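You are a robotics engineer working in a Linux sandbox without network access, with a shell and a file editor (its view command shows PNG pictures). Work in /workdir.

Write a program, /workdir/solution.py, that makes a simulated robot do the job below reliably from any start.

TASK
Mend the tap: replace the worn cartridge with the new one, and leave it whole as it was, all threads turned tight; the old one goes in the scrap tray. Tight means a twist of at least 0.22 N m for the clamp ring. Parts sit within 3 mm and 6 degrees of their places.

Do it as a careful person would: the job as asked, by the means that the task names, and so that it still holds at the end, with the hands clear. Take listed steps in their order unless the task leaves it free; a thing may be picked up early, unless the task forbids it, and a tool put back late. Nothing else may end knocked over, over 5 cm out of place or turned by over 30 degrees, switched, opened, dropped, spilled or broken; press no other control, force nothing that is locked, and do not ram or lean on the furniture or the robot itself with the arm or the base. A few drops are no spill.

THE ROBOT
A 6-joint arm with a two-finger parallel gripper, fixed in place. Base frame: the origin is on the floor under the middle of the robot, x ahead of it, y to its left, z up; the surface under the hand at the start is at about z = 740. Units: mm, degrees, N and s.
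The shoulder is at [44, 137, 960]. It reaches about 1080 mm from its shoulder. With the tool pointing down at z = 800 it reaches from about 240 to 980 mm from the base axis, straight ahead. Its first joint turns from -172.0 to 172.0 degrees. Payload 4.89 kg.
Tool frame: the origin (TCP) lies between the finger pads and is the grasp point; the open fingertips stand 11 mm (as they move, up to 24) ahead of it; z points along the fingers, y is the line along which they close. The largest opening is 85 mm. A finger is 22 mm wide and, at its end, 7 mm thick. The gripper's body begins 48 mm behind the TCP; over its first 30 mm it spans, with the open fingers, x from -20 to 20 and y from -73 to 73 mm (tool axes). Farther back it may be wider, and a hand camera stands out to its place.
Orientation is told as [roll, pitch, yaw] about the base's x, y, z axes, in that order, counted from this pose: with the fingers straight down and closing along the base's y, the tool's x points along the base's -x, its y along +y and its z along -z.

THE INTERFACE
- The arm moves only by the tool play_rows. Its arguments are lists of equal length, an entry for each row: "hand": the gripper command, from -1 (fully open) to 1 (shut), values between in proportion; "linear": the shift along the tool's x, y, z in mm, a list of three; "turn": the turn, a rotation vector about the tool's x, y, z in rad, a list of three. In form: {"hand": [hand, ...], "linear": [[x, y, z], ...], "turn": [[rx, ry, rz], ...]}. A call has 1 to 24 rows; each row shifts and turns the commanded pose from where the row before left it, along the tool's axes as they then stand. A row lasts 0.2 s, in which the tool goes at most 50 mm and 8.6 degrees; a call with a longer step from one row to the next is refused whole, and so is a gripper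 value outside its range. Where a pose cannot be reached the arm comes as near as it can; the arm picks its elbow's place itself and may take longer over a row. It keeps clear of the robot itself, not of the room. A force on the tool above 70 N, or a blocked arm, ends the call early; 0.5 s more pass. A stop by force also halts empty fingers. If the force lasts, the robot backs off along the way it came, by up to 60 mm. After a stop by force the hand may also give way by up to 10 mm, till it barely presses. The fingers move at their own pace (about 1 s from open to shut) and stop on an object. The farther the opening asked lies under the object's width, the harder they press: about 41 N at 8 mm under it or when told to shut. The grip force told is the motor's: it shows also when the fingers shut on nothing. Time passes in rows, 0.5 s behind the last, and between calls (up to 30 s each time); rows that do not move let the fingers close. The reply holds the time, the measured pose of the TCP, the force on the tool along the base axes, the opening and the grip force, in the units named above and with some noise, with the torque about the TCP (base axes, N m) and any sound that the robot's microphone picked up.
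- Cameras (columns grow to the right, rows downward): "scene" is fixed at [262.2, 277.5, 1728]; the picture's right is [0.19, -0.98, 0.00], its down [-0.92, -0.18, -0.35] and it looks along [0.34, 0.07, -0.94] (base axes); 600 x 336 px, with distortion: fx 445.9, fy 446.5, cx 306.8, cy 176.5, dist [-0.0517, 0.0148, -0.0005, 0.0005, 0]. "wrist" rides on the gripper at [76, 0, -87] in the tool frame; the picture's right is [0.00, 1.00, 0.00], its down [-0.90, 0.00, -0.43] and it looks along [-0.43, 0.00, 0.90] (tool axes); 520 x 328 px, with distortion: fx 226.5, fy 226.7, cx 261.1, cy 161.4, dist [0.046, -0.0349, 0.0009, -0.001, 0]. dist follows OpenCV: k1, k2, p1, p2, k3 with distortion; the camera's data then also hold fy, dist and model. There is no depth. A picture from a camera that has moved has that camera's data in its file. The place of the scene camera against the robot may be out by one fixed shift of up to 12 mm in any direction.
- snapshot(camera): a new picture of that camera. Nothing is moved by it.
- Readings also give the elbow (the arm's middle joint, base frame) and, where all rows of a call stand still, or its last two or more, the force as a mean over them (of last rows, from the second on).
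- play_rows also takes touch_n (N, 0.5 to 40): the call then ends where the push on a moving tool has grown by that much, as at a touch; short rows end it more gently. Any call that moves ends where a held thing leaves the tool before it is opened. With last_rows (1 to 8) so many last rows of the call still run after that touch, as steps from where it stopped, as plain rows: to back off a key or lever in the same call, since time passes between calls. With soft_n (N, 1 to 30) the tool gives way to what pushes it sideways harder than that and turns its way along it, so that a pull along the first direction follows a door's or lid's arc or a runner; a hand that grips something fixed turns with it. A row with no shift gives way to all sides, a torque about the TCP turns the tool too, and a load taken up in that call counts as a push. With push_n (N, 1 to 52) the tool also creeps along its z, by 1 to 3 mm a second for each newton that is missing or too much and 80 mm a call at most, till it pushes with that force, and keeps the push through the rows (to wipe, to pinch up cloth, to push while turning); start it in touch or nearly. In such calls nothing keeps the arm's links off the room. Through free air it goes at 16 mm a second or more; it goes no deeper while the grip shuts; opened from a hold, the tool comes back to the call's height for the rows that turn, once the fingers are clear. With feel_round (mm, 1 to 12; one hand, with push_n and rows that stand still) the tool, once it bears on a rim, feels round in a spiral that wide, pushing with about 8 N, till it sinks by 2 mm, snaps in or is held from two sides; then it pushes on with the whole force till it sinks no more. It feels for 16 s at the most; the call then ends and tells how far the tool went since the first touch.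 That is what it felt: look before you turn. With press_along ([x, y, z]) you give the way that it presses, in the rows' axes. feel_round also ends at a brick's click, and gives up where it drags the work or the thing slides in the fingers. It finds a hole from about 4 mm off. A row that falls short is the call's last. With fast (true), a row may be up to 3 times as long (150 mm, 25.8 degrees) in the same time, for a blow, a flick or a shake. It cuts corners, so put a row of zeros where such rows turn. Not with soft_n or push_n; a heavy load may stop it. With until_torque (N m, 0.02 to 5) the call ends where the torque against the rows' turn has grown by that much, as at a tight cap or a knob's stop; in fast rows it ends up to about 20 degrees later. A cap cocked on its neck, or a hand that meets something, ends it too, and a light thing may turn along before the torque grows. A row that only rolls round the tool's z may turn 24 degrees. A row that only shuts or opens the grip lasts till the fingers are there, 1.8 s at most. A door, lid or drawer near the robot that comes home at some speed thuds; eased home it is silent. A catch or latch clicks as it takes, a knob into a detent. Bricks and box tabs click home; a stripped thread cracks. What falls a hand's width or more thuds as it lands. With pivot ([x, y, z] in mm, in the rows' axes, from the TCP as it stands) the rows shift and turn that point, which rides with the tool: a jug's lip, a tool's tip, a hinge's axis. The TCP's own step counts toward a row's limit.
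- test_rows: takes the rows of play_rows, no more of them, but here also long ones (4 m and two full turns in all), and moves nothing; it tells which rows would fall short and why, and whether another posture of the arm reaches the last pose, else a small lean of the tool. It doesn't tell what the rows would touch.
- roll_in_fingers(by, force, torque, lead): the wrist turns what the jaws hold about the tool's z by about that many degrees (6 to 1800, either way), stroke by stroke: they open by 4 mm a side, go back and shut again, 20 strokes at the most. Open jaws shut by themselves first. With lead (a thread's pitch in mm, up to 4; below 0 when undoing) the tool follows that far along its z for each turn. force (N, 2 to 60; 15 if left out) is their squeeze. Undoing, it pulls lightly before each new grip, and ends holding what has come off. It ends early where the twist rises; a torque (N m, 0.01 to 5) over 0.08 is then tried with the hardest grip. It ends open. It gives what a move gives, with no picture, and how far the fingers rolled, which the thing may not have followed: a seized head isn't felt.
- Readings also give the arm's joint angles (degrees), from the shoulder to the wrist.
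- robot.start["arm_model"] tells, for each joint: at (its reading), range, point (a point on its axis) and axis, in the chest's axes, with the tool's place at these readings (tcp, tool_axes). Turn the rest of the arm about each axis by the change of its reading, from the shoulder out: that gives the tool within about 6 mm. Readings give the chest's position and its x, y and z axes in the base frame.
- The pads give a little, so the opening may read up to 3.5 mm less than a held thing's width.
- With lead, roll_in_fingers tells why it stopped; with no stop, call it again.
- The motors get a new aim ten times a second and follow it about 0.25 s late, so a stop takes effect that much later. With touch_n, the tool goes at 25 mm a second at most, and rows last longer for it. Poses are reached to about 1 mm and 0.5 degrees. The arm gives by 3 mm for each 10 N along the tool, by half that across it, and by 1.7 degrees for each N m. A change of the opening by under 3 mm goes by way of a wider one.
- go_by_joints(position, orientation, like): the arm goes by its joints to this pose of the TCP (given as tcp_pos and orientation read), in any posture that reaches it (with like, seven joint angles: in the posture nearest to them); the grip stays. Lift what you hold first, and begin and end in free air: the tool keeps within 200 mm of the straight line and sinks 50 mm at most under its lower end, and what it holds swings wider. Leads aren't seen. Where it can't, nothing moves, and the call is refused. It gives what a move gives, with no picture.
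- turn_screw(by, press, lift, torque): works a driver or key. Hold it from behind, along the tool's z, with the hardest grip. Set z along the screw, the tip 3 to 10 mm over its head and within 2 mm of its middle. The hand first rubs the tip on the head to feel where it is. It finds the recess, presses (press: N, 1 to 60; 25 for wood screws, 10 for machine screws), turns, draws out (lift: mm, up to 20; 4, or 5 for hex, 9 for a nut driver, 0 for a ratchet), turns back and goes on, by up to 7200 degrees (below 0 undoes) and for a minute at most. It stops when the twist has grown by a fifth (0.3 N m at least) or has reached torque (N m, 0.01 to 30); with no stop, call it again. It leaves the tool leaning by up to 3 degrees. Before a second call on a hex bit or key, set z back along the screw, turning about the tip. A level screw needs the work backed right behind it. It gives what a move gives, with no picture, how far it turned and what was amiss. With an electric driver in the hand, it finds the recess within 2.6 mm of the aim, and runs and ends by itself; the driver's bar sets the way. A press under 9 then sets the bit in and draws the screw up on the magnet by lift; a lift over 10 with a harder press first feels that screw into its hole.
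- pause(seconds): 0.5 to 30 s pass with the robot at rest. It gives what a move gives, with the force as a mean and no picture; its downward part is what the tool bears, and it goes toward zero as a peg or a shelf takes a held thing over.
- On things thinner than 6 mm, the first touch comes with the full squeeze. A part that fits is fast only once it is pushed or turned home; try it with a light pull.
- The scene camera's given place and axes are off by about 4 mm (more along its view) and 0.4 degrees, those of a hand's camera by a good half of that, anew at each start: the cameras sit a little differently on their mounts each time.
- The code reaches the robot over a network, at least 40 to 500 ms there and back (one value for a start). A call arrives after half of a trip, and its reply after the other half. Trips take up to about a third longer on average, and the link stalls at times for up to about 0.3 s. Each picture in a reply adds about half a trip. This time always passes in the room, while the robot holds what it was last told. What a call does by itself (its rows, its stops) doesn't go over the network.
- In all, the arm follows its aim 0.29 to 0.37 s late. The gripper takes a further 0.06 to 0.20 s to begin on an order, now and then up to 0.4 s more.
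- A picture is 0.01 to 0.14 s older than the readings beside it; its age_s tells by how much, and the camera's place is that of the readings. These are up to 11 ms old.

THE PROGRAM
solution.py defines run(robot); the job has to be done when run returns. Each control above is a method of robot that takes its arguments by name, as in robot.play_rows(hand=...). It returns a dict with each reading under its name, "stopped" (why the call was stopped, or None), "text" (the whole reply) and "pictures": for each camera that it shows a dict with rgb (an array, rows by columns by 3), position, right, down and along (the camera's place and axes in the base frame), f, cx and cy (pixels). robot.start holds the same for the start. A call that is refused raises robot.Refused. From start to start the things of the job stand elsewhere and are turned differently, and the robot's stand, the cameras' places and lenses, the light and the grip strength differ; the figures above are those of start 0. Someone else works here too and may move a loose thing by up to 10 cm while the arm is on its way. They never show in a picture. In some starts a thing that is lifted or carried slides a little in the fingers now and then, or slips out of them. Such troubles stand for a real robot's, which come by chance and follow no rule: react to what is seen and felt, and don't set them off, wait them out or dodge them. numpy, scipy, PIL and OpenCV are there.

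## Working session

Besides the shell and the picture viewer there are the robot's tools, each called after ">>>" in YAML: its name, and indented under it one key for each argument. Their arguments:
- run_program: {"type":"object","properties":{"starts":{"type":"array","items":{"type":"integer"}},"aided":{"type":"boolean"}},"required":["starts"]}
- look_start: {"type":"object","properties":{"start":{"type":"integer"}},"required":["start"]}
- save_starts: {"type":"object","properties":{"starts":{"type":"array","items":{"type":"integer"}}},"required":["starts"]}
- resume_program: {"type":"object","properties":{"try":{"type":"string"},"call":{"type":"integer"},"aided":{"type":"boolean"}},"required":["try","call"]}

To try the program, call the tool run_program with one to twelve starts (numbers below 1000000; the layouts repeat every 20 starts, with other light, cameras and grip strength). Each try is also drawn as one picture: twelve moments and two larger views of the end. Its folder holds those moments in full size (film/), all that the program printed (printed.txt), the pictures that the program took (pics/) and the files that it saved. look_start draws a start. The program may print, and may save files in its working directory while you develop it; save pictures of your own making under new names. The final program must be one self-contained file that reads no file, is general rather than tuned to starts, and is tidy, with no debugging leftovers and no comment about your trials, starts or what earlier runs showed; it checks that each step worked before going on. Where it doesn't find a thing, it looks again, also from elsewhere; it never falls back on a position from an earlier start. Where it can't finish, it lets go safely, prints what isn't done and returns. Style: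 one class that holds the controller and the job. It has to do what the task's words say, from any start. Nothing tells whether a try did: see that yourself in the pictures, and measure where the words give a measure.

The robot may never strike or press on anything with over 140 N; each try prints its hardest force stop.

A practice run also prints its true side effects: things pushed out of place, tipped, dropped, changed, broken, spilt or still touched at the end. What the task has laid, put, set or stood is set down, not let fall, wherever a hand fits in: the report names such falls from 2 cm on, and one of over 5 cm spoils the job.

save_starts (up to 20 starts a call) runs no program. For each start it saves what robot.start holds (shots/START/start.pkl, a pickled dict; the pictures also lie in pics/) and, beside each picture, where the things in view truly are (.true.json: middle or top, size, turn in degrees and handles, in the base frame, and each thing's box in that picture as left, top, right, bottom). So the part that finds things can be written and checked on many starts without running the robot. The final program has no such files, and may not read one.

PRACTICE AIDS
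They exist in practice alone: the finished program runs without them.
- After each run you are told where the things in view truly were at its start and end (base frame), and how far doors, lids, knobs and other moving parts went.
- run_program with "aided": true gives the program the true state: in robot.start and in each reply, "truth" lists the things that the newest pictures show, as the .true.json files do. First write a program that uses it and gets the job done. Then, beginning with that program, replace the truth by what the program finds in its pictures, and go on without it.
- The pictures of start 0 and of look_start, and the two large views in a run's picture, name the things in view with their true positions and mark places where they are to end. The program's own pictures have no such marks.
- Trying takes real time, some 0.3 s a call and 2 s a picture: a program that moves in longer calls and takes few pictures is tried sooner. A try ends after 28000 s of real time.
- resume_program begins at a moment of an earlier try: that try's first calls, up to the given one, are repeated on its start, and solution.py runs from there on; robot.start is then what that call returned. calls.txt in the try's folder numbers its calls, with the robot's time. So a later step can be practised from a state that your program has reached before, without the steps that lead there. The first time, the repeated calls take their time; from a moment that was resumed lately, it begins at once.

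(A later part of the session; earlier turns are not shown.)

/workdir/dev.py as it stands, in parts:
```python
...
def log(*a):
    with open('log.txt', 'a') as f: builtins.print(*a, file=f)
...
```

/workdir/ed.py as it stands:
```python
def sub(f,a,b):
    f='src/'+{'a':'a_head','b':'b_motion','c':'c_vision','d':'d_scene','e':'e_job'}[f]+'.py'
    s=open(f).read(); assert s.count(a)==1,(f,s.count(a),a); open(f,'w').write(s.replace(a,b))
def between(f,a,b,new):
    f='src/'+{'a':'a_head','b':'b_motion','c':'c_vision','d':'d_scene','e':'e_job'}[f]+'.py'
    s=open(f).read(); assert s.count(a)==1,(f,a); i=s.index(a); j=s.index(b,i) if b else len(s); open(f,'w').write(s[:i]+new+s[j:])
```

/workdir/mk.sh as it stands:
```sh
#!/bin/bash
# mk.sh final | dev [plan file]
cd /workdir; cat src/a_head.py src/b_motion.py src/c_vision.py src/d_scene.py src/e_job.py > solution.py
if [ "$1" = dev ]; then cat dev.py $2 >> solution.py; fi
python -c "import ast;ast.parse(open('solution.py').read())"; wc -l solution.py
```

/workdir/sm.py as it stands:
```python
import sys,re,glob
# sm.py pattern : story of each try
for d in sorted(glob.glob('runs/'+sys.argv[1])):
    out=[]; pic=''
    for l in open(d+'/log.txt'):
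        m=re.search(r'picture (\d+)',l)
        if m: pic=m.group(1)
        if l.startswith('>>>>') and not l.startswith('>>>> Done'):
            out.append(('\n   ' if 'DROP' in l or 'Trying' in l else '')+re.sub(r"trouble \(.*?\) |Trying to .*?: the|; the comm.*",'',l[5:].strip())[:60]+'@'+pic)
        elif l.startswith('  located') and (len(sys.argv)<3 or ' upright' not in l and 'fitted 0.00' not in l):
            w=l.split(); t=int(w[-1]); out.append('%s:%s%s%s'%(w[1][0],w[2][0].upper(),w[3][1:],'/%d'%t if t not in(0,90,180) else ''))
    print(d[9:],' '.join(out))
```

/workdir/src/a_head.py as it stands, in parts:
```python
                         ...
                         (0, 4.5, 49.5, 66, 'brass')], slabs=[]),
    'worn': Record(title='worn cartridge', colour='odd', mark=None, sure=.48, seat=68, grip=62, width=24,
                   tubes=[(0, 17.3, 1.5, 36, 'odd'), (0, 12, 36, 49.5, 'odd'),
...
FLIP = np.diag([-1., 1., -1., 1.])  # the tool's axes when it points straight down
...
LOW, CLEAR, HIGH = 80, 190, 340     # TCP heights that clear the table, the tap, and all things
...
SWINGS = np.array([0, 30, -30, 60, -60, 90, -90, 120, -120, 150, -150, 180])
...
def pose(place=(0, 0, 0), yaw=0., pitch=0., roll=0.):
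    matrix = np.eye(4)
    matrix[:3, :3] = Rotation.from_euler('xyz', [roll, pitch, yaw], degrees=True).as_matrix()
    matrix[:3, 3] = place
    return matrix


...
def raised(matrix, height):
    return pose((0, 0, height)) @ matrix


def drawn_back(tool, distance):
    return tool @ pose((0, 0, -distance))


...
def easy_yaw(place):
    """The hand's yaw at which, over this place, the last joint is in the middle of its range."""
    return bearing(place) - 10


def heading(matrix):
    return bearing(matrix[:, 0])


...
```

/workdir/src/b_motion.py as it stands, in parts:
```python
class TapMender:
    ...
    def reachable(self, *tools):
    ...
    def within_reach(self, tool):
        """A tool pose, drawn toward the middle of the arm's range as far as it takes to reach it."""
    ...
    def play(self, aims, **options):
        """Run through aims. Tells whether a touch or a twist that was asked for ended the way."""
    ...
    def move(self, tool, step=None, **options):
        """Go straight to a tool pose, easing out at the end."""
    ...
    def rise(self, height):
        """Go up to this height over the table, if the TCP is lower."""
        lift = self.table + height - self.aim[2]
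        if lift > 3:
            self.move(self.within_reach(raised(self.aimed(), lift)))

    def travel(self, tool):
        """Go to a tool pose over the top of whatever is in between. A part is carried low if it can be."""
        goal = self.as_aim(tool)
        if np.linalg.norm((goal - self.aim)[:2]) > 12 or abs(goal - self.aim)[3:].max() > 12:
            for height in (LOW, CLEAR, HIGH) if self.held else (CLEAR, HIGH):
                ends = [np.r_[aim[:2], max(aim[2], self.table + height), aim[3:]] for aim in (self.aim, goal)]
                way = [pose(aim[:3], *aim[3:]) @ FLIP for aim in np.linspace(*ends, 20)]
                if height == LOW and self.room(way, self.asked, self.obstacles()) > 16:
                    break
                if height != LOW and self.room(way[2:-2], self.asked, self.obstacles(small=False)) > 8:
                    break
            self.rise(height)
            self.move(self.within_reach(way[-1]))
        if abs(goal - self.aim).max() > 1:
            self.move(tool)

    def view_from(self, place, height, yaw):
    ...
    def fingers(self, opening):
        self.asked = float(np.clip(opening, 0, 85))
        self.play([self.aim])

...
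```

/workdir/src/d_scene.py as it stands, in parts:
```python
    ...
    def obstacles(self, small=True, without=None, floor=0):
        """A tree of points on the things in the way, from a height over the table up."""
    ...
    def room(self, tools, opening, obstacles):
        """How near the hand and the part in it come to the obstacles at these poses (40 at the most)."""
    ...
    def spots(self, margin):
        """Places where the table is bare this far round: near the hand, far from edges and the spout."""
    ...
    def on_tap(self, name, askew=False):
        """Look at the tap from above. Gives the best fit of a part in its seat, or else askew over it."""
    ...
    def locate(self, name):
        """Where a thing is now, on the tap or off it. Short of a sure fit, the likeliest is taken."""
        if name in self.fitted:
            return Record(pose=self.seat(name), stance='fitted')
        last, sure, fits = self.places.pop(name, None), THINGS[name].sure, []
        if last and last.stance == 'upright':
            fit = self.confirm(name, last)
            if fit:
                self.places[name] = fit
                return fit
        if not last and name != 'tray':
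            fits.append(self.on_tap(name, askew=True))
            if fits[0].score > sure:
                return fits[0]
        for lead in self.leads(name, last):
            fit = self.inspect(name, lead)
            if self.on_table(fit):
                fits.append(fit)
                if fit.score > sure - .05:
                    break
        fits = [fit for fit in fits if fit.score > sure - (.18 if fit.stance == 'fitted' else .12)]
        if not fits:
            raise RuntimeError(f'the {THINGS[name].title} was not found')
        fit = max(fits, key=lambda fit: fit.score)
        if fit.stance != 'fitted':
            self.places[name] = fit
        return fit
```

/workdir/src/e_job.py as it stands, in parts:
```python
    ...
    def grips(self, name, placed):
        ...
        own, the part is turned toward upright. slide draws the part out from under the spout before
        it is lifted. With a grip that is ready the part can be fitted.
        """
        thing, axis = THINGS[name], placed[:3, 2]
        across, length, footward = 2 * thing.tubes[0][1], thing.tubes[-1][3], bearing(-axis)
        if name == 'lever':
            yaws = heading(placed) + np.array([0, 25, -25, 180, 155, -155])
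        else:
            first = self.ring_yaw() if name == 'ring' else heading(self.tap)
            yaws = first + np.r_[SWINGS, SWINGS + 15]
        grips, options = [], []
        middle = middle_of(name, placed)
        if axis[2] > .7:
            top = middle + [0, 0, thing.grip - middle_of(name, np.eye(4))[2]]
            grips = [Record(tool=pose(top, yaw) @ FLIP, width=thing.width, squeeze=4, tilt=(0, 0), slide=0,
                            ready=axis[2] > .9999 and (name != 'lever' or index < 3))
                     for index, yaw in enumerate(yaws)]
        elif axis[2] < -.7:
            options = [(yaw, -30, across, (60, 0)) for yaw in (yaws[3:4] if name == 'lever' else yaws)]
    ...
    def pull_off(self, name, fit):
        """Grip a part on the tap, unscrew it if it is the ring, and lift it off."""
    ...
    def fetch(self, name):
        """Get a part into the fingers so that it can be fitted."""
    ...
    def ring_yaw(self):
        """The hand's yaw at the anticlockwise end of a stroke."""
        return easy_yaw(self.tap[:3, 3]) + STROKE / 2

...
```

```bash
cd /workdir && python sm.py '022_*' short | cut -c1-300; for d in runs/022_*; do echo -n "${d:9} "; grep -B3 "  threaded" $d/log.txt | grep -oE "Tz -?[0-9.]+|threaded [0-9]+" | tr '\n' ' '; sed -n '/  threaded/,$p' $d/log.txt | grep -m1 picture | grep -oE "\('(new ca|clamp )', \[[^]]*\], [-0-9.]+, [0-9]+" | tr '\n' ' '; echo; done; grep -h "confirm worn\|confirm tray" runs/022_*/log.txt | awk '{print $2,$4}' | sort | tr '\n' ';'; grep -h "on_tap" runs/022_*/log.txt | awk '{print $2,$4}' | sort | tr '\n' ';'
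```

```text
start60 The tap is mended.@39
start61 
    lever is not where it was seen.@37 The tap is mended.@48
start62 The tap is mended.@39
start63 The tap is mended.@39
start64 
    clamp ring is not where it was seen.@29 
    clamp ring slipped out of the fingers.@38 
    dome cover slipped out of the fingers.@51 
    dome cover slipped out of the fingers.@60 The tap is mended.@75
start65 
    dome cover slipped out of the fingers.@15 
    new cartridge slipped out of the fingers.@32 The tap is mended.@55
start66 The tap is mended.@39
start67 The tap is mended.@39
start76 The tap is mended.@39
start77 
    clamp ring slipped out of the fingers.@29 The tap is mended.@48
start78 The tap is mended.@39
start79 The tap is mended.@39
start60 Tz -0.01 Tz -0.3 Tz -0.17 threaded 1104 ('new ca', [-0.7, -0.2, 100.4], -26.0, 0 ('clamp ', [0.3, -0.2, 95.4], -15.0, 0 
start61 Tz 0.01 Tz 0.18 Tz 0.12 threaded 1100 ('new ca', [-0.0, -0.0, 100.5], -122.0, 0 ('clamp ', [-0.0, -0.0, 95.5], -82.0, 0 
start62 Tz -0.02 Tz 0.18 Tz -0.26 threaded 1101 ('new ca', [-0.0, 0.0, 100.2], 142.0, 0 ('clamp ', [-0.0, 0.0, 95.2], 101.0, 0 
start63 Tz 0.03 Tz -0.04 Tz -0.19 threaded 1102 ('new ca', [0.2, 0.1, 100.4], 18.0, 0 ('clamp ', [0.2, 0.1, 95.4], 13.0, 0 
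start64 Tz -0.02 Tz 0.13 Tz -0.37 threaded 1112 ('new ca', [0.0, 0.1, 100.4], -85.0, 0 ('clamp ', [0.0, 0.1, 95.4], 93.0, 0 
start65 Tz 0.0 Tz 0.02 Tz -0.42 threaded 1119 ('new ca', [0.2, 0.2, 100.0], 100.0, 0 ('clamp ', [0.2, 0.2, 95.0], 40.0, 0 
start66 Tz 0.01 Tz 0.16 Tz -0.17 threaded 1118 ('new ca', [0.0, -0.1, 100.4], -175.0, 0 ('clamp ', [0.0, -0.1, 95.4], 87.0, 0 
start67 Tz 0.02 Tz -0.03 Tz -0.02 threaded 1099 ('new ca', [0.0, -0.0, 100.6], -178.0, 0 ('clamp ', [0.0, -0.0, 95.6], 11.0, 0 
start76 Tz -0.01 Tz -0.32 Tz -0.5 threaded 1103 ('new ca', [0.0, 0.1, 100.6], -7.0, 0 ('clamp ', [0.0, 0.1, 95.6], -16.0, 0 
start77 Tz -0.02 Tz -0.12 Tz -0.1 threaded 1099 ('new ca', [0.1, 0.2, 100.9], -95.0, 0 ('clamp ', [0.1, 0.2, 95.9], 110.0, 0 
start78 Tz -0.03 Tz -0.38 Tz 0.05 threaded 1102 ('new ca', [0.0, -0.2, 100.3], 109.0, 0 ('clamp ', [0.0, -0.2, 95.3], 9.0, 0 
start79 Tz -0.01 Tz 0.01 Tz -0.27 threaded 1101 ('new ca', [0.2, 0.0, 101.1], -154.0, 0 ('clamp ', [0.2, 0.0, 96.1], 103.0, 0 
tray 0.71;tray 0.72;tray 0.73;tray 0.74;tray 0.76;tray 0.77;tray 0.77;tray 0.78;tray 0.78;tray 0.78;tray 0.79;tray 0.80;tray 0.80;tray 0.81;tray 0.81;tray 0.81;tray 0.81;tray 0.81;tray 0.82;tray 0.82;tray 0.83;tray 0.83;tray 0.83;tray 0.83;tray 0.83;tray 0.83;tray 0.83;tray 0.84;tray 0.84;tray 0.84;tray 0.85;tray 0.85;tray 0.85;tray 0.86;tray 0.86;tray 0.87;worn 0.68;worn 0.69;worn 0.69;worn 0.70;worn 0.70;worn 0.70;worn 0.73;worn 0.74;worn 0.75;worn 0.75;worn 0.76;worn 0.77;dome 0.39;dome 0.40;dome 0.41;dome 0.69;dome 0.69;dome 0.69;dome 0.69;dome 0.69;dome 0.70;dome 0.71;dome 0.71;dome 0.72;dome 0.72;dome 0.73;dome 0.74;lever 0.68;lever 0.68;lever 0.68;lever 0.69;lever 0.70;lever 0.70;lever 0.70;lever 0.70;lever 0.71;lever 0.71;lever 0.73;lever 0.74;new 0.29;new 0.70;new 0.70;new 0.70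;new 0.71;new 0.71;new 0.72;new 0.72;new 0.73;new 0.73;new 0.74;new 0.74;new 0.75;ring 0.23;ring 0.33;ring 0.68;ring 0.69;ring 0.69;ring 0.69;ring 0.69;ring 0.71;ring 0.71;ring 0.71;ring 0.72;ring 0.72;ring 0.72;ring 0.73;
```

```bash
cd /workdir && grep -l crack runs/*/log.txt | head; cat > z6.py <<'E'
from ed import *
sub('e','''            first = self.ring_yaw() if name == 'ring' else heading(self.tap)
            yaws = first + np.r_[SWINGS, SWINGS + 15]
''','''            yaws = (self.ring_yaw() if name == 'ring' else heading(placed)) + np.r_[SWINGS, SWINGS + 15]
''')
E
python z6.py
cat > p5.py <<'E'
def plan(p, m):
    rng = np.random.default_rng(int(p.start['pictures']['scene']['f'] * 1000) + SEED)
    todo = set(NAMES)
    def drop(name):
        if name not in todo: return
        if name == 'worn': m.pull_off('worn', m.locate('worn'))
        else: m.fetch(name)
        todo.discard(name)
        for place in m.spots(85):
            yaw = easy_yaw(place) + rng.choice([85, -65]) + rng.uniform(-15, 15)
            h = rng.uniform(85, 110) if name != 'ring' else rng.uniform(75, 130)
            goal = pose(place + [0, 0, h], yaw, rng.uniform(64, 72)) @ FLIP; top = pose(place + [0, 0, 190], yaw) @ FLIP
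            if np.linalg.norm(drawn_back(goal, 280)[:2, 3] - m.tap[:2, 3]) > 280 and m.room([goal], 80, m.obstacles()) > 25 and m.reachable(top, goal, raised(goal, 100), top): break
        m.travel(top); m.move(goal)
        m.held = None; m.fingers(80); m.play([m.aim] * 8); m.rise(CLEAR); log('>>>> DROPPED', name)
    put_on, scrap = m.put_on, m.scrap
    def put_on2(name): drop(name); put_on(name)
    def scrap2(): drop('worn'); scrap()
    m.put_on, m.scrap = put_on2, scrap2
SEED = 0
NAMES = ['worn', 'new', 'ring']
E
./mk.sh dev p5.py
```

```text
1388 solution.py
```

>>> run_program:
  starts: [80,81,82,83,85,88,89,92,94,95]
  aided: true

```text
start 80: the program ran to its end; ended at 387 s after 308 calls; force stops 0; side effects: none; picture: runs/023_start80/film.png
truly, at the start (base frame, mm): new cartridge middle [598.0, 253.0, 773.0], turned -26.0 degrees; dome cover middle [580.0, 450.0, 837.0], turned -90.0 degrees; tap lever middle [546.0, 450.0, 874.0], turned -90.0 degrees; mixer scrap top [595.0, 140.0, 744.0], turned -90.0 degrees; scrap tray middle [595.0, 140.0, 755.0], turned -90.0 degrees
truly, at the end (base frame, mm): new cartridge middle [598.0, 253.0, 773.0], turned -26.0 degrees; clamp ring middle [411.0, 380.0, 752.0], turned 1.0 degrees; dome cover middle [436.0, 523.0, 756.0], turned -84.0 degrees; tap lever middle [473.0, 306.0, 753.0], turned -90.0 degrees; worn cartridge middle [548.0, 582.0, 773.0], turned 48.0 degrees; mixer scrap top [595.0, 140.0, 744.0], turned -90.0 degrees; tap leaflet middle [890.0, 431.0, 873.0], turned -85.0 degrees
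Trying to put the worn cartridge in the scrap tray: the worn cartridge is not between the fingers.
Trying to put the worn cartridge in the scrap tray: the worn cartridge is not between the fingers.
Trying to put the worn cartridge in the scrap tray: the worn cartridge is not between the fingers.
Trying to put the worn cartridge in the scrap tray: the worn cartridge is not between the fingers.
Trying to put the worn cartridge in the scrap tray: the worn cartridge is not between the fingers.
Trying to put the worn cartridge in the scrap tray: the worn cartridge is not between the fingers.
Trying to put the worn cartridge in the scrap tray: the worn cartridge is not between the fingers.
Trying to put the worn cartridge in the scrap tray: the worn cartridge is not between the fingers.
Not done: put the worn cartridge in the scrap tray; fit the new cartridge; fit the clamp ring; fit the dome cover; fit the lever.

start 81: the program ran to its end; ended at 411 s after 310 calls; force stops 0; side effects: none; picture: runs/023_start81/film.png
truly, at the start (base frame, mm): new cartridge middle [648.0, 247.0, 773.0], turned -122.0 degrees; dome cover middle [580.0, 350.0, 837.0], turned -90.0 degrees; tap lever middle [546.0, 350.0, 874.0], turned -90.0 degrees; mixer scrap top [645.0, 100.0, 744.0], turned -96.0 degrees
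truly, at the end (base frame, mm): new cartridge middle [648.0, 247.0, 773.0], turned -122.0 degrees; clamp ring middle [437.0, 278.0, 752.0], turned -63.0 degrees; dome cover middle [532.0, 206.0, 756.0], turned -90.0 degrees; tap lever middle [402.0, 422.0, 753.0], turned -90.0 degrees; worn cartridge middle [541.0, 476.0, 773.0], turned 37.0 degrees; mixer scrap top [645.0, 100.0, 744.0], turned -96.0 degrees; tap leaflet middle [873.0, 397.0, 873.0], turned -95.0 degrees; scrap tray middle [645.0, 100.0, 755.0], turned -96.0 degrees
Trying to put the worn cartridge in the scrap tray: the worn cartridge is not between the fingers.
Trying to put the worn cartridge in the scrap tray: the worn cartridge is not between the fingers.
Trying to put the worn cartridge in the scrap tray: the worn cartridge is not between the fingers.
Trying to put the worn cartridge in the scrap tray: the worn cartridge is not between the fingers.
Trying to put the worn cartridge in the scrap tray: the worn cartridge is not between the fingers.
Trying to put the worn cartridge in the scrap tray: the worn cartridge is not between the fingers.
Trying to put the worn cartridge in the scrap tray: the worn cartridge is not between the fingers.
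Trying to put the worn cartridge in the scrap tray: the worn cartridge is not between the fingers.
Not done: put the worn cartridge in the scrap tray; fit the new cartridge; fit the clamp ring; fit the dome cover; fit the lever.

start 82: the program ran to its end; ended at 732 s after 464 calls; force stops 0; side effects: none; picture: runs/023_start82/film.png
truly, at the start (base frame, mm): new cartridge middle [562.0, 253.0, 773.0], turned 141.0 degrees; dome cover middle [580.0, 400.0, 837.0], turned -90.0 degrees; tap lever middle [546.0, 400.0, 874.0], turned -90.0 degrees; mixer scrap top [595.0, 90.0, 744.0], turned -90.0 degrees; scrap tray middle [595.0, 90.0, 755.0], turned -90.0 degrees
truly, at the end (base frame, mm): new cartridge middle [562.0, 253.0, 773.0], turned 141.0 degrees; clamp ring middle [436.0, 472.0, 752.0], turned 119.0 degrees; dome cover middle [460.0, 304.0, 756.0], turned -60.0 degrees; tap lever middle [368.0, 640.0, 753.0], turned 38.0 degrees; worn cartridge middle [565.0, 528.0, 773.0], turned 40.0 degrees; mixer scrap top [595.0, 90.0, 744.0], turned -90.0 degrees; tap leaflet middle [816.0, 494.0, 873.0], turned -76.0 degrees
Trying to take off the lever: the lever slipped out of the fingers.
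Trying to take off the lever: the lever slipped out of the fingers.
Trying to take off the lever: the arm was stopped (a pose is out of reach).
Trying to put the worn cartridge in the scrap tray: the worn cartridge is not between the fingers.
Trying to put the worn cartridge in the scrap tray: the worn cartridge is not between the fingers.
Trying to put the worn cartridge in the scrap tray: the worn cartridge is not between the fingers.
Trying to put the worn cartridge in the scrap tray: the worn cartridge is not between the fingers.
Trying to put the worn cartridge in the scrap tray: the worn cartridge is not between the fingers.
Trying to put the worn cartridge in the scrap tray: the worn cartridge is not between the fingers.
Trying to put the worn cartridge in the scrap tray: the worn cartridge is not between the fingers.
Trying to put the worn cartridge in the scrap tray: the worn cartridge is not between the fingers.
Not done: put the worn cartridge in the scrap tray; fit the new cartridge; fit the clamp ring; fit the dome cover; fit the lever.

start 83: the program ran to its end; ended at 475 s after 310 calls; force stops 0; side effects: none; picture: runs/023_start83/film.png
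truly, at the start (base frame, mm): new cartridge middle [564.0, 349.0, 773.0], turned 18.0 degrees; dome cover middle [630.0, 500.0, 837.0], turned -90.0 degrees; tap lever middle [596.0, 500.0, 874.0], turned -90.0 degrees; mixer scrap top [725.0, 261.0, 744.0], turned -16.0 degrees
truly, at the end (base frame, mm): new cartridge middle [564.0, 349.0, 773.0], turned 18.0 degrees; clamp ring middle [558.0, 644.0, 752.0], turned 31.0 degrees; dome cover middle [487.0, 572.0, 756.0], turned -90.0 degrees; tap lever middle [454.0, 428.0, 753.0], turned -90.0 degrees; worn cartridge middle [400.0, 368.0, 773.0], turned -144.0 degrees; mixer scrap top [725.0, 261.0, 744.0], turned -16.0 degrees; tap leaflet middle [941.0, 440.0, 873.0], turned -94.0 degrees; scrap tray middle [725.0, 261.0, 755.0], turned -16.0 degrees
Trying to put the worn cartridge in the scrap tray: the worn cartridge is not between the fingers.
Trying to put the worn cartridge in the scrap tray: the worn cartridge is not between the fingers.
Trying to put the worn cartridge in the scrap tray: the worn cartridge is not between the fingers.
Trying to put the worn cartridge in the scrap tray: the worn cartridge is not between the fingers.
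Trying to put the worn cartridge in the scrap tray: the worn cartridge is not between the fingers.
Trying to put the worn cartridge in the scrap tray: the worn cartridge is not between the fingers.
Trying to put the worn cartridge in the scrap tray: the worn cartridge is not between the fingers.
Trying to put the worn cartridge in the scrap tray: the worn cartridge is not between the fingers.
Not done: put the worn cartridge in the scrap tray; fit the new cartridge; fit the clamp ring; fit the dome cover; fit the lever.

start 85: the program ran to its end; ended at 376 s after 306 calls; force stops 0; side effects: none; picture: runs/023_start85/film.png
truly, at the start (base frame, mm): new cartridge middle [115.0, 575.0, 773.0], turned 94.0 degrees; dome cover middle [198.0, 693.0, 837.0], turned -45.0 degrees; tap lever middle [174.0, 669.0, 874.0], turned -45.0 degrees; mixer scrap top [371.0, 716.0, 744.0], turned 150.0 degrees
truly, at the end (base frame, mm): new cartridge middle [115.0, 575.0, 773.0], turned 94.0 degrees; clamp ring middle [62.0, 761.0, 752.0], turned 13.0 degrees; dome cover middle [267.0, 556.0, 756.0], turned -45.0 degrees; tap lever middle [22.0, 618.0, 753.0], turned -45.0 degrees; worn cartridge middle [127.0, 491.0, 773.0], turned -109.0 degrees; mixer scrap top [371.0, 716.0, 744.0], turned 150.0 degrees; scrap tray middle [371.0, 716.0, 755.0], turned 150.0 degrees; tap leaflet middle [483.0, 860.0, 873.0], turned -45.0 degrees
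Trying to put the worn cartridge in the scrap tray: the worn cartridge is not between the fingers.
Trying to put the worn cartridge in the scrap tray: the worn cartridge is not between the fingers.
Trying to put the worn cartridge in the scrap tray: the worn cartridge is not between the fingers.
Trying to put the worn cartridge in the scrap tray: the worn cartridge is not between the fingers.
Trying to put the worn cartridge in the scrap tray: the worn cartridge is not between the fingers.
Trying to put the worn cartridge in the scrap tray: the worn cartridge is not between the fingers.
Trying to put the worn cartridge in the scrap tray: the worn cartridge is not between the fingers.
Trying to put the worn cartridge in the scrap tray: the worn cartridge is not between the fingers.
Not done: put the worn cartridge in the scrap tray; fit the new cartridge; fit the clamp ring; fit the dome cover; fit the lever.

start 88: the program ran to its end; ended at 412 s after 300 calls; force stops 0; side effects: none; picture: runs/023_start88/film.png
truly, at the start (base frame, mm): new cartridge middle [556.0, 271.0, 773.0], turned -38.0 degrees; dome cover middle [580.0, 450.0, 837.0], turned -90.0 degrees; tap lever middle [546.0, 450.0, 874.0], turned -90.0 degrees; mixer scrap top [706.0, 312.0, 744.0], turned 177.0 degrees
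truly, at the end (base frame, mm): new cartridge middle [556.0, 271.0, 773.0], turned -38.0 degrees; clamp ring middle [532.0, 594.0, 752.0], turned 31.0 degrees; dome cover middle [436.0, 523.0, 756.0], turned -90.0 degrees; tap lever middle [403.0, 379.0, 753.0], turned -90.0 degrees; worn cartridge middle [376.0, 322.0, 758.0], turned -142.0 degrees; mixer scrap top [706.0, 312.0, 744.0], turned 177.0 degrees; scrap tray middle [706.0, 312.0, 755.0], turned 177.0 degrees; tap leaflet middle [914.0, 440.0, 873.0], turned -86.0 degrees
Trying to put the worn cartridge in the scrap tray: the worn cartridge is not between the fingers.
Trying to put the worn cartridge in the scrap tray: the worn cartridge is not between the fingers.
Trying to put the worn cartridge in the scrap tray: the worn cartridge is not between the fingers.
Trying to put the worn cartridge in the scrap tray: the worn cartridge is not between the fingers.
Trying to put the worn cartridge in the scrap tray: the worn cartridge is not between the fingers.
Trying to put the worn cartridge in the scrap tray: the worn cartridge is not between the fingers.
Trying to put the worn cartridge in the scrap tray: the worn cartridge is not between the fingers.
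Trying to put the worn cartridge in the scrap tray: the worn cartridge is not between the fingers.
Not done: put the worn cartridge in the scrap tray; fit the new cartridge; fit the clamp ring; fit the dome cover; fit the lever.

start 89: the program ran to its end; ended at 375 s after 312 calls; force stops 0; side effects: none; picture: runs/023_start89/film.png
truly, at the start (base frame, mm): new cartridge middle [541.0, 387.0, 773.0], turned 81.0 degrees; dome cover middle [630.0, 450.0, 837.0], turned -90.0 degrees; tap lever middle [596.0, 450.0, 874.0], turned -90.0 degrees; mixer scrap top [645.0, 140.0, 744.0], turned -90.0 degrees; scrap tray middle [645.0, 140.0, 755.0], turned -90.0 degrees
truly, at the end (base frame, mm): new cartridge middle [541.0, 387.0, 773.0], turned 81.0 degrees; clamp ring middle [438.0, 378.0, 752.0], turned 30.0 degrees; dome cover middle [485.0, 521.0, 756.0], turned -90.0 degrees; tap lever middle [549.0, 282.0, 753.0], turned -90.0 degrees; worn cartridge middle [613.0, 582.0, 773.0], turned 40.0 degrees; mixer scrap top [645.0, 140.0, 744.0], turned -90.0 degrees; tap leaflet middle [873.0, 525.0, 873.0], turned -78.0 degrees
Trying to put the worn cartridge in the scrap tray: the worn cartridge is not between the fingers.
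Trying to put the worn cartridge in the scrap tray: the worn cartridge is not between the fingers.
Trying to put the worn cartridge in the scrap tray: the worn cartridge is not between the fingers.
Trying to put the worn cartridge in the scrap tray: the worn cartridge is not between the fingers.
Trying to put the worn cartridge in the scrap tray: the worn cartridge is not between the fingers.
Trying to put the worn cartridge in the scrap tray: the worn cartridge is not between the fingers.
Trying to put the worn cartridge in the scrap tray: the worn cartridge is not between the fingers.
Trying to put the worn cartridge in the scrap tray: the worn cartridge is not between the fingers.
Not done: put the worn cartridge in the scrap tray; fit the new cartridge; fit the clamp ring; fit the dome cover; fit the lever.

start 92: the program ran to its end; ended at 369 s after 307 calls; force stops 0; side effects: none; picture: runs/023_start92/film.png
truly, at the start (base frame, mm): new cartridge middle [524.0, -362.0, 773.0], turned 27.0 degrees; dome cover middle [580.0, -150.0, 837.0], turned -90.0 degrees; tap lever middle [546.0, -150.0, 874.0], turned -90.0 degrees; mixer scrap top [677.0, -405.0, 744.0], turned -179.0 degrees
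truly, at the end (base frame, mm): new cartridge middle [524.0, -362.0, 773.0], turned 27.0 degrees; clamp ring middle [436.0, -79.0, 752.0], turned 177.0 degrees; dome cover middle [531.0, -6.0, 756.0], turned -90.0 degrees; tap lever middle [426.0, -270.0, 753.0], turned -90.0 degrees; worn cartridge middle [451.0, -327.0, 773.0], turned 145.0 degrees; mixer scrap top [677.0, -405.0, 744.0], turned -179.0 degrees; tap leaflet middle [823.0, -92.0, 873.0], turned -86.0 degrees; scrap tray middle [677.0, -405.0, 755.0], turned -179.0 degrees
Trying to put the worn cartridge in the scrap tray: the worn cartridge is not between the fingers.
Trying to put the worn cartridge in the scrap tray: the worn cartridge is not between the fingers.
Trying to put the worn cartridge in the scrap tray: the worn cartridge is not between the fingers.
Trying to put the worn cartridge in the scrap tray: the worn cartridge is not between the fingers.
Trying to put the worn cartridge in the scrap tray: the worn cartridge is not between the fingers.
Trying to put the worn cartridge in the scrap tray: the worn cartridge is not between the fingers.
Trying to put the worn cartridge in the scrap tray: the worn cartridge is not between the fingers.
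Trying to put the worn cartridge in the scrap tray: the worn cartridge is not between the fingers.
Not done: put the worn cartridge in the scrap tray; fit the new cartridge; fit the clamp ring; fit the dome cover; fit the lever.

start 94: the program ran to its end; ended at 377 s after 336 calls; force stops 0; side effects: none; picture: runs/023_start94/film.png
truly, at the start (base frame, mm): new cartridge middle [790.0, 219.0, 773.0], turned 0.0 degrees; dome cover middle [630.0, 450.0, 837.0], turned -90.0 degrees; tap lever middle [596.0, 450.0, 874.0], turned -90.0 degrees; mixer scrap top [646.0, 207.0, 744.0], turned -45.0 degrees; scrap tray middle [646.0, 207.0, 755.0], turned -45.0 degrees
truly, at the end (base frame, mm): new cartridge middle [790.0, 219.0, 773.0], turned 0.0 degrees; clamp ring middle [522.0, 508.0, 752.0], turned -171.0 degrees; dome cover middle [556.0, 306.0, 756.0], turned -126.0 degrees; tap lever middle [452.0, 378.0, 753.0], turned -90.0 degrees; worn cartridge middle [387.0, 309.0, 773.0], turned -125.0 degrees; mixer scrap top [646.0, 207.0, 744.0], turned -45.0 degrees; tap leaflet middle [949.0, 498.0, 873.0], turned -82.0 degrees; scrap tray middle [646.0, 207.0, 755.0], turned -45.0 degrees
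Trying to take off the clamp ring: the clamp ring slipped out of the fingers.
Trying to put the worn cartridge in the scrap tray: the worn cartridge is not between the fingers.
Trying to put the worn cartridge in the scrap tray: the worn cartridge is not between the fingers.
Trying to put the worn cartridge in the scrap tray: the worn cartridge is not between the fingers.
Trying to put the worn cartridge in the scrap tray: the worn cartridge is not between the fingers.
Trying to put the worn cartridge in the scrap tray: the worn cartridge is not between the fingers.
Trying to put the worn cartridge in the scrap tray: the worn cartridge is not between the fingers.
Trying to put the worn cartridge in the scrap tray: the worn cartridge is not between the fingers.
Trying to put the worn cartridge in the scrap tray: the worn cartridge is not between the fingers.
Not done: put the worn cartridge in the scrap tray; fit the new cartridge; fit the clamp ring; fit the dome cover; fit the lever.

start 95: the program ran to its end; ended at 384 s after 312 calls; force stops 0; side effects: none; picture: runs/023_start95/film.png
truly, at the start (base frame, mm): new cartridge middle [606.0, 277.0, 773.0], turned -151.0 degrees; dome cover middle [580.0, 450.0, 837.0], turned -90.0 degrees; tap lever middle [546.0, 450.0, 874.0], turned -90.0 degrees; mixer scrap top [721.0, 270.0, 744.0], turned -10.0 degrees
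truly, at the end (base frame, mm): new cartridge middle [606.0, 277.0, 773.0], turned -151.0 degrees; clamp ring middle [435.0, 522.0, 752.0], turned 120.0 degrees; dome cover middle [437.0, 378.0, 756.0], turned -30.0 degrees; tap lever middle [474.0, 306.0, 753.0], turned -90.0 degrees; worn cartridge middle [540.0, 578.0, 773.0], turned 41.0 degrees; mixer scrap top [721.0, 270.0, 744.0], turned -10.0 degrees; scrap tray middle [721.0, 270.0, 755.0], turned -10.0 degrees; tap leaflet middle [919.0, 447.0, 873.0], turned -91.0 degrees
Trying to put the worn cartridge in the scrap tray: the worn cartridge is not between the fingers.
Trying to put the worn cartridge in the scrap tray: the worn cartridge is not between the fingers.
Trying to put the worn cartridge in the scrap tray: the worn cartridge is not between the fingers.
Trying to put the worn cartridge in the scrap tray: the worn cartridge is not between the fingers.
Trying to put the worn cartridge in the scrap tray: the worn cartridge is not between the fingers.
Trying to put the worn cartridge in the scrap tray: the worn cartridge is not between the fingers.
Trying to put the worn cartridge in the scrap tray: the worn cartridge is not between the fingers.
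Trying to put the worn cartridge in the scrap tray: the worn cartridge is not between the fingers.
Not done: put the worn cartridge in the scrap tray; fit the new cartridge; fit the clamp ring; fit the dome cover; fit the lever.
```

```bash
cd /workdir && for s in 80 88; do sed -n '/DROPPED worn/,$p' runs/023_start$s/log.txt | grep -vE 'File|raise|\^|search|self\.' | sed -E "s/\('(new ca|dome c|clamp |tap le)'[^)]*\),? ?//g" | sed -n '1,52p' | cut -c1-190 | grep -E "inspect|->|locate|choose|refine worn 1|touch_n|>>>>|picture|w [0-9.]+ [0-9]{2}"; done
```

```text
>>>> DROPPED worn
  locate tray
      #164 picture 20 wrist []
  located tray upright 0.83 [  17.9 -309.5    0. ] yaw 90.0 tilt 0
  locate worn
      #168 picture 21 wrist [('worn c', [-32.4, 131.8, 32.3], 48.0, 0)]
     refine worn 1  0.41 [ 0.   0.  56.4] yaw 0.0 tilt 0 px 6.3
     refine worn 1  0.71 [-2.5  0.3 60.3] yaw 0.0 tilt 8 px 18.0
     refine worn 1  0.74 [14.9  8.9 54. ] yaw -3.6 tilt 31 px 31.6
     refine worn 1  0.67 [-11.2  -7.9 106.4] yaw 1.4 tilt 19 px 34.6
  located worn fitted 0.61 [-11.2  -7.9 106.4] yaw 1.4 tilt 19
      #170 picture 22 wrist [('worn c', [-32.4, 131.8, 32.3], 48.0, 0)]
      #173 10 {'touch_n': 7} t 243.8 [-18.4  -2.4 167. ] [-0.3, -0.1, -0.3] F [-0.3, 0.7, -0.7] Tz 0.0 w 44.3 0.1 
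>>>> Trying to put the worn cartridge in the scrap tray: the worn cartridge is not between the fingers.
  locate tray
      #181 picture 23 wrist []
  located tray upright 0.83 [  18.2 -309.2    0. ] yaw 90.2 tilt 0
  locate worn
      #185 picture 24 wrist [('worn c', [-32.4, 131.8, 32.3], 48.0, 0)]
     refine worn 1  0.41 [ 0.   0.  57.4] yaw 0.0 tilt 0 px 5.7
     refine worn 1  0.75 [ 8.5  5.6 61.5] yaw -2.2 tilt 26 px 23.9
     refine worn 1  0.68 [ 1.8  2.7 74.6] yaw -1.6 tilt 25 px 32.8
     refine worn 1  0.65 [-5.4  2.3 91.8] yaw -0.3 tilt 18 px 35.6
  located worn fitted 0.62 [ 1.8  2.7 74.6] yaw -1.6 tilt 25
      #187 picture 25 wrist [('worn c', [-32.4, 131.8, 32.3], 48.0, 0)]
      #191 11 {'touch_n': 7} t 262.5 [ -6.8  -1.  133.3] [-0.1, 0.3, 24.7] F [-0.4, 0.3, 1.2] Tz 0.02 w 44.1 0.1 
>>>> Trying to put the worn cartridge in the scrap tray: the worn cartridge is not between the fingers.
>>>> DROPPED worn
  locate tray
      #164 picture 20 wrist []
  located tray upright 0.86 [ 128.3 -137.     0. ] yaw -3.1 tilt 0
  locate worn
      #168 picture 21 wrist []
     refine worn 1  0.52 [ 0.   0.  50.2] yaw 0.0 tilt 0 px 9.4
     refine worn 1  0.72 [  8.2 -13.2  62.7] yaw 3.7 tilt 29 px 24.0
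     refine worn 1  0.72 [ 3.1 -2.9 86.2] yaw 1.6 tilt 28 px 31.1
     refine worn 1  0.63 [11.8 -4.5 90. ] yaw 3.1 tilt 37 px 40.2
  located worn fitted 0.66 [ 3.1 -2.9 86.2] yaw 1.6 tilt 28
      #170 picture 22 wrist []
      #172 10 {'touch_n': 7} t 263.8 [ -7.9  -0.2 144.6] [0.1, 0.1, -0.4] F [-0.1, -0.3, 0.1] Tz -0.01 w 44.0 0.0 
>>>> Trying to put the worn cartridge in the scrap tray: the worn cartridge is not between the fingers.
  locate tray
      #180 picture 23 wrist []
  located tray upright 0.84 [ 128.7 -137.     0. ] yaw -3.1 tilt 0
  locate worn
      #184 picture 24 wrist []
     refine worn 1  0.47 [ 0.   0.  50.2] yaw 0.0 tilt 0 px 9.3
     refine worn 1  0.74 [ 5.8  8.8 59.4] yaw -2.2 tilt 23 px 23.3
     refine worn 1  0.69 [13.1 -5.  68.1] yaw 2.4 tilt 31 px 29.4
     refine worn 1  0.69 [ -2.6  -8.8 108.7] yaw 3.1 tilt 32 px 41.8
  located worn fitted 0.63 [13.1 -5.  68.1] yaw 2.4 tilt 31
      #186 picture 25 wrist []
      #190 10 {'touch_n': 7} t 284.2 [  1.5  -1.5 128.8] [-0.2, -0.1, 24.8] F [-0.2, -0.4, 0.3] Tz -0.01 w 43.9 0.0 
>>>> Trying to put the worn cartridge in the scrap tray: the worn cartridge is not between the fingers.
```

```bash
cd /workdir && grep -n -B16 "a pose is out of reach)\.$" runs/023_start82/log.txt | grep -vE 'File|raise|\^' | cut -c1-250 | head -40;  grep -A8 "a pose is out of reach)\.$" runs/023_start82/log.txt | cut -c1-150; python sm.py '023_start82'; grep -h "on_tap worn" runs/0*/log.txt | awk '{print $4}' | sort | uniq -c | tr '\n' ' '
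```

```text
421-      #171 4  t 296.7 [-167.8   79.6   80.4] [0.2, -30.2, -92.2] F [-0.7, -0.2, -1.5] Tz -0.01 w 42.1 35.8 
422-      #173 24  t 302.6 [-167.8  175.7  129.1] [0.1, -30.0, 98.6] F [-0.3, 0.0, -0.7] Tz 0.03 w 42.1 35.4 
423-      #174 4  t 304.2 [-168.5  192.3  137.1] [0.1, -30.1, 130.3] F [-1.1, 0.1, -0.5] Tz -0.01 w 42.1 35.7 
424-      #175 12  t 307.3 [-168.8  192.5  137.4] [0.2, 60.3, 130.3] F [0.8, 0.2, -1.4] Tz 0.04 w 42.1 36.3 
425-      #176 19 {'touch_n': 4} t 310.6 [-168.   192.2   94.1] [0.2, 60.3, 130.3] F [-0.1, 0.4, 0.3] Tz -0.03 w 42.1 36.0 ['stopped in row 13: TOUCH']
426-      #177 1  t 312.2 [-168.1  192.2   94.1] [0.2, 60.3, 130.3] F [0.3, -0.5, 0.7] Tz 0.01 w 42.1 15.6 
427-      #178 10 {'touch_n': 14} t 318.6 [-238.1  274.9   22.7] [0.1, 60.0, 130.2] F [0.6, -0.8, 2.3] Tz -0.03 w 42.1 16.6 
428-      #179 1  t 319.6 [-238.1  275.    22.7] [0.2, 59.9, 130.3] F [0.2, 0.2, 1.0] Tz 0.02 w 42.1 15.8 
429-      #180 1  t 321.1 [-238.1  274.9   22.7] [0.2, 59.9, 130.3] F [-0.1, 0.5, -0.4] Tz 0.01 w 58.5 0.1 
430-      #181 5  t 322.8 [-263.1  304.4   44.6] [0.1, 59.9, 130.3] F [0.6, -0.3, 0.0] Tz 0.0 w 58.5 0.1 
431-  locate lever
432-   inspect lever other 0.00 [-237.2  273.9   17.4] yaw -21.6 tilt 90
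433-      #184 7  t 325.5 [-263.2  303.8  190.1] [0.2, 59.8, 130.3] F [0.2, -0.4, -0.2] Tz 0.02 w 58.5 0.1 
434-      test: short would fall short: row 1 (row 1: joint 3 at its end (1 is at the shoulder); short by 15.0 mm and 59.0 degrees; another posture of the arm rea
435-      test: short would fall short: row 1 (row 1: joint 3 at its end (1 is at the shoulder); short by 22.0 mm and 55.0 degrees; another posture of the arm rea
436-      #188 18  t 327.6 [-264.2  295.   189.5] [-0.2, 54.7, 119.5] F [-0.1, 0.9, 0.0] Tz -0.02 w 58.5 0.1 ['out of reach, approached as far as the arm can: row 2 (row 2: joint 3 at its end (1 is at the shoulder); short by 1.0 mm and 4.0 degrees)']
437:>>>> Trying to take off the lever: the arm was stopped (a pose is out of reach).
>>>> Trying to take off the lever: the arm was stopped (a pose is out of reach).
R, heading(self.tap))]
             ~~~~~~~~~~~~~~^^^^^^^^^^^^^^^^^^^^^^^^^^^^^^^^^
  File "solution.py", line 249, in view_from
    self.travel(self.within_reach(tool))
    ~~~~~~~~~~~^^^^^^^^^^^^^^^^^^^^^^^^^
  File "solution.py", line 239, in travel
    self.move(self.within_reach(way[-1]))
    ~~~~~~~~~^^^^^^^^^^^^^^^^^^^^^^^^^^^^
start82 l:F.00 
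    lever slipped out of the fingers.@13 l:O.69 l:O.70 
    lever slipped out of the fingers.@25 l:O.69 
    arm was stopped (a pose is out of reach).@34 l:U.66 d:F.00 d:U.79 r:F.00 r:U.91 w:F.00 
   DROPPED worn@47 t:U.83 w:F.66/7 
    worn cartridge is not between the fingers.@50 t:U.83 w:F.65/8 
    worn cartridge is not between the fingers.@53 t:U.83 w:F.64/28 
    worn cartridge is not between the fingers.@56 t:U.83 w:F.64/27 
    worn cartridge is not between the fingers.@59 t:U.83 w:F.62/21 
    worn cartridge is not between the fingers.@62 t:U.83 w:F.65/7 
    worn cartridge is not between the fingers.@65 t:U.83 w:F.61/21 
    worn cartridge is not between the fingers.@68 t:U.82 w:F.66/8 
    worn cartridge is not between the fingers.@71 Not done: put the worn cartridge in the scrap tray; fit the @71
      1 0.56       1 0.60       5 0.61       2 0.62       6 0.63       6 0.64      10 0.65      15 0.66       6 0.67      10 0.68       6 0.69       6 0.70       3 0.71       4 0.72 
```

```bash
cd /workdir && cat > z7.py <<'E'
from ed import *
sub('a',"colour='odd', mark=None, sure=.48,","colour='odd', mark=None, sure=.56,")
sub('d','''            fits.append(self.on_tap(name, askew=True))
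            if fits[0].score > sure:
''','''            fits.append(self.on_tap(name, askew=name not in ('new', 'worn')))
            fits[0].score -= .08 * len(self.bad_grips)
            if fits[0].score > sure:
''')
sub('b','''            self.rise(height)
            self.move(self.within_reach(way[-1]))
''','''            self.rise(height)
            if not self.held and abs(self.aim[4:]).max() > 40:
                self.move(pose(self.aim[:3], self.aim[3]) @ FLIP)
            self.move(self.within_reach(way[-1]))
''')
E
python z7.py
sed -i "s/h = rng.uniform(85, 110) if name != 'ring'/h = rng.uniform(46, 52) if name != 'ring'/; s/rng.uniform(64, 72)/rng.uniform(70, 74)/; s/m.travel(top); m.move(goal)/m.travel(top); m.fingers(0); m.move(goal)/" p5.py; ./mk.sh dev p5.py
```

```text
1391 solution.py
```

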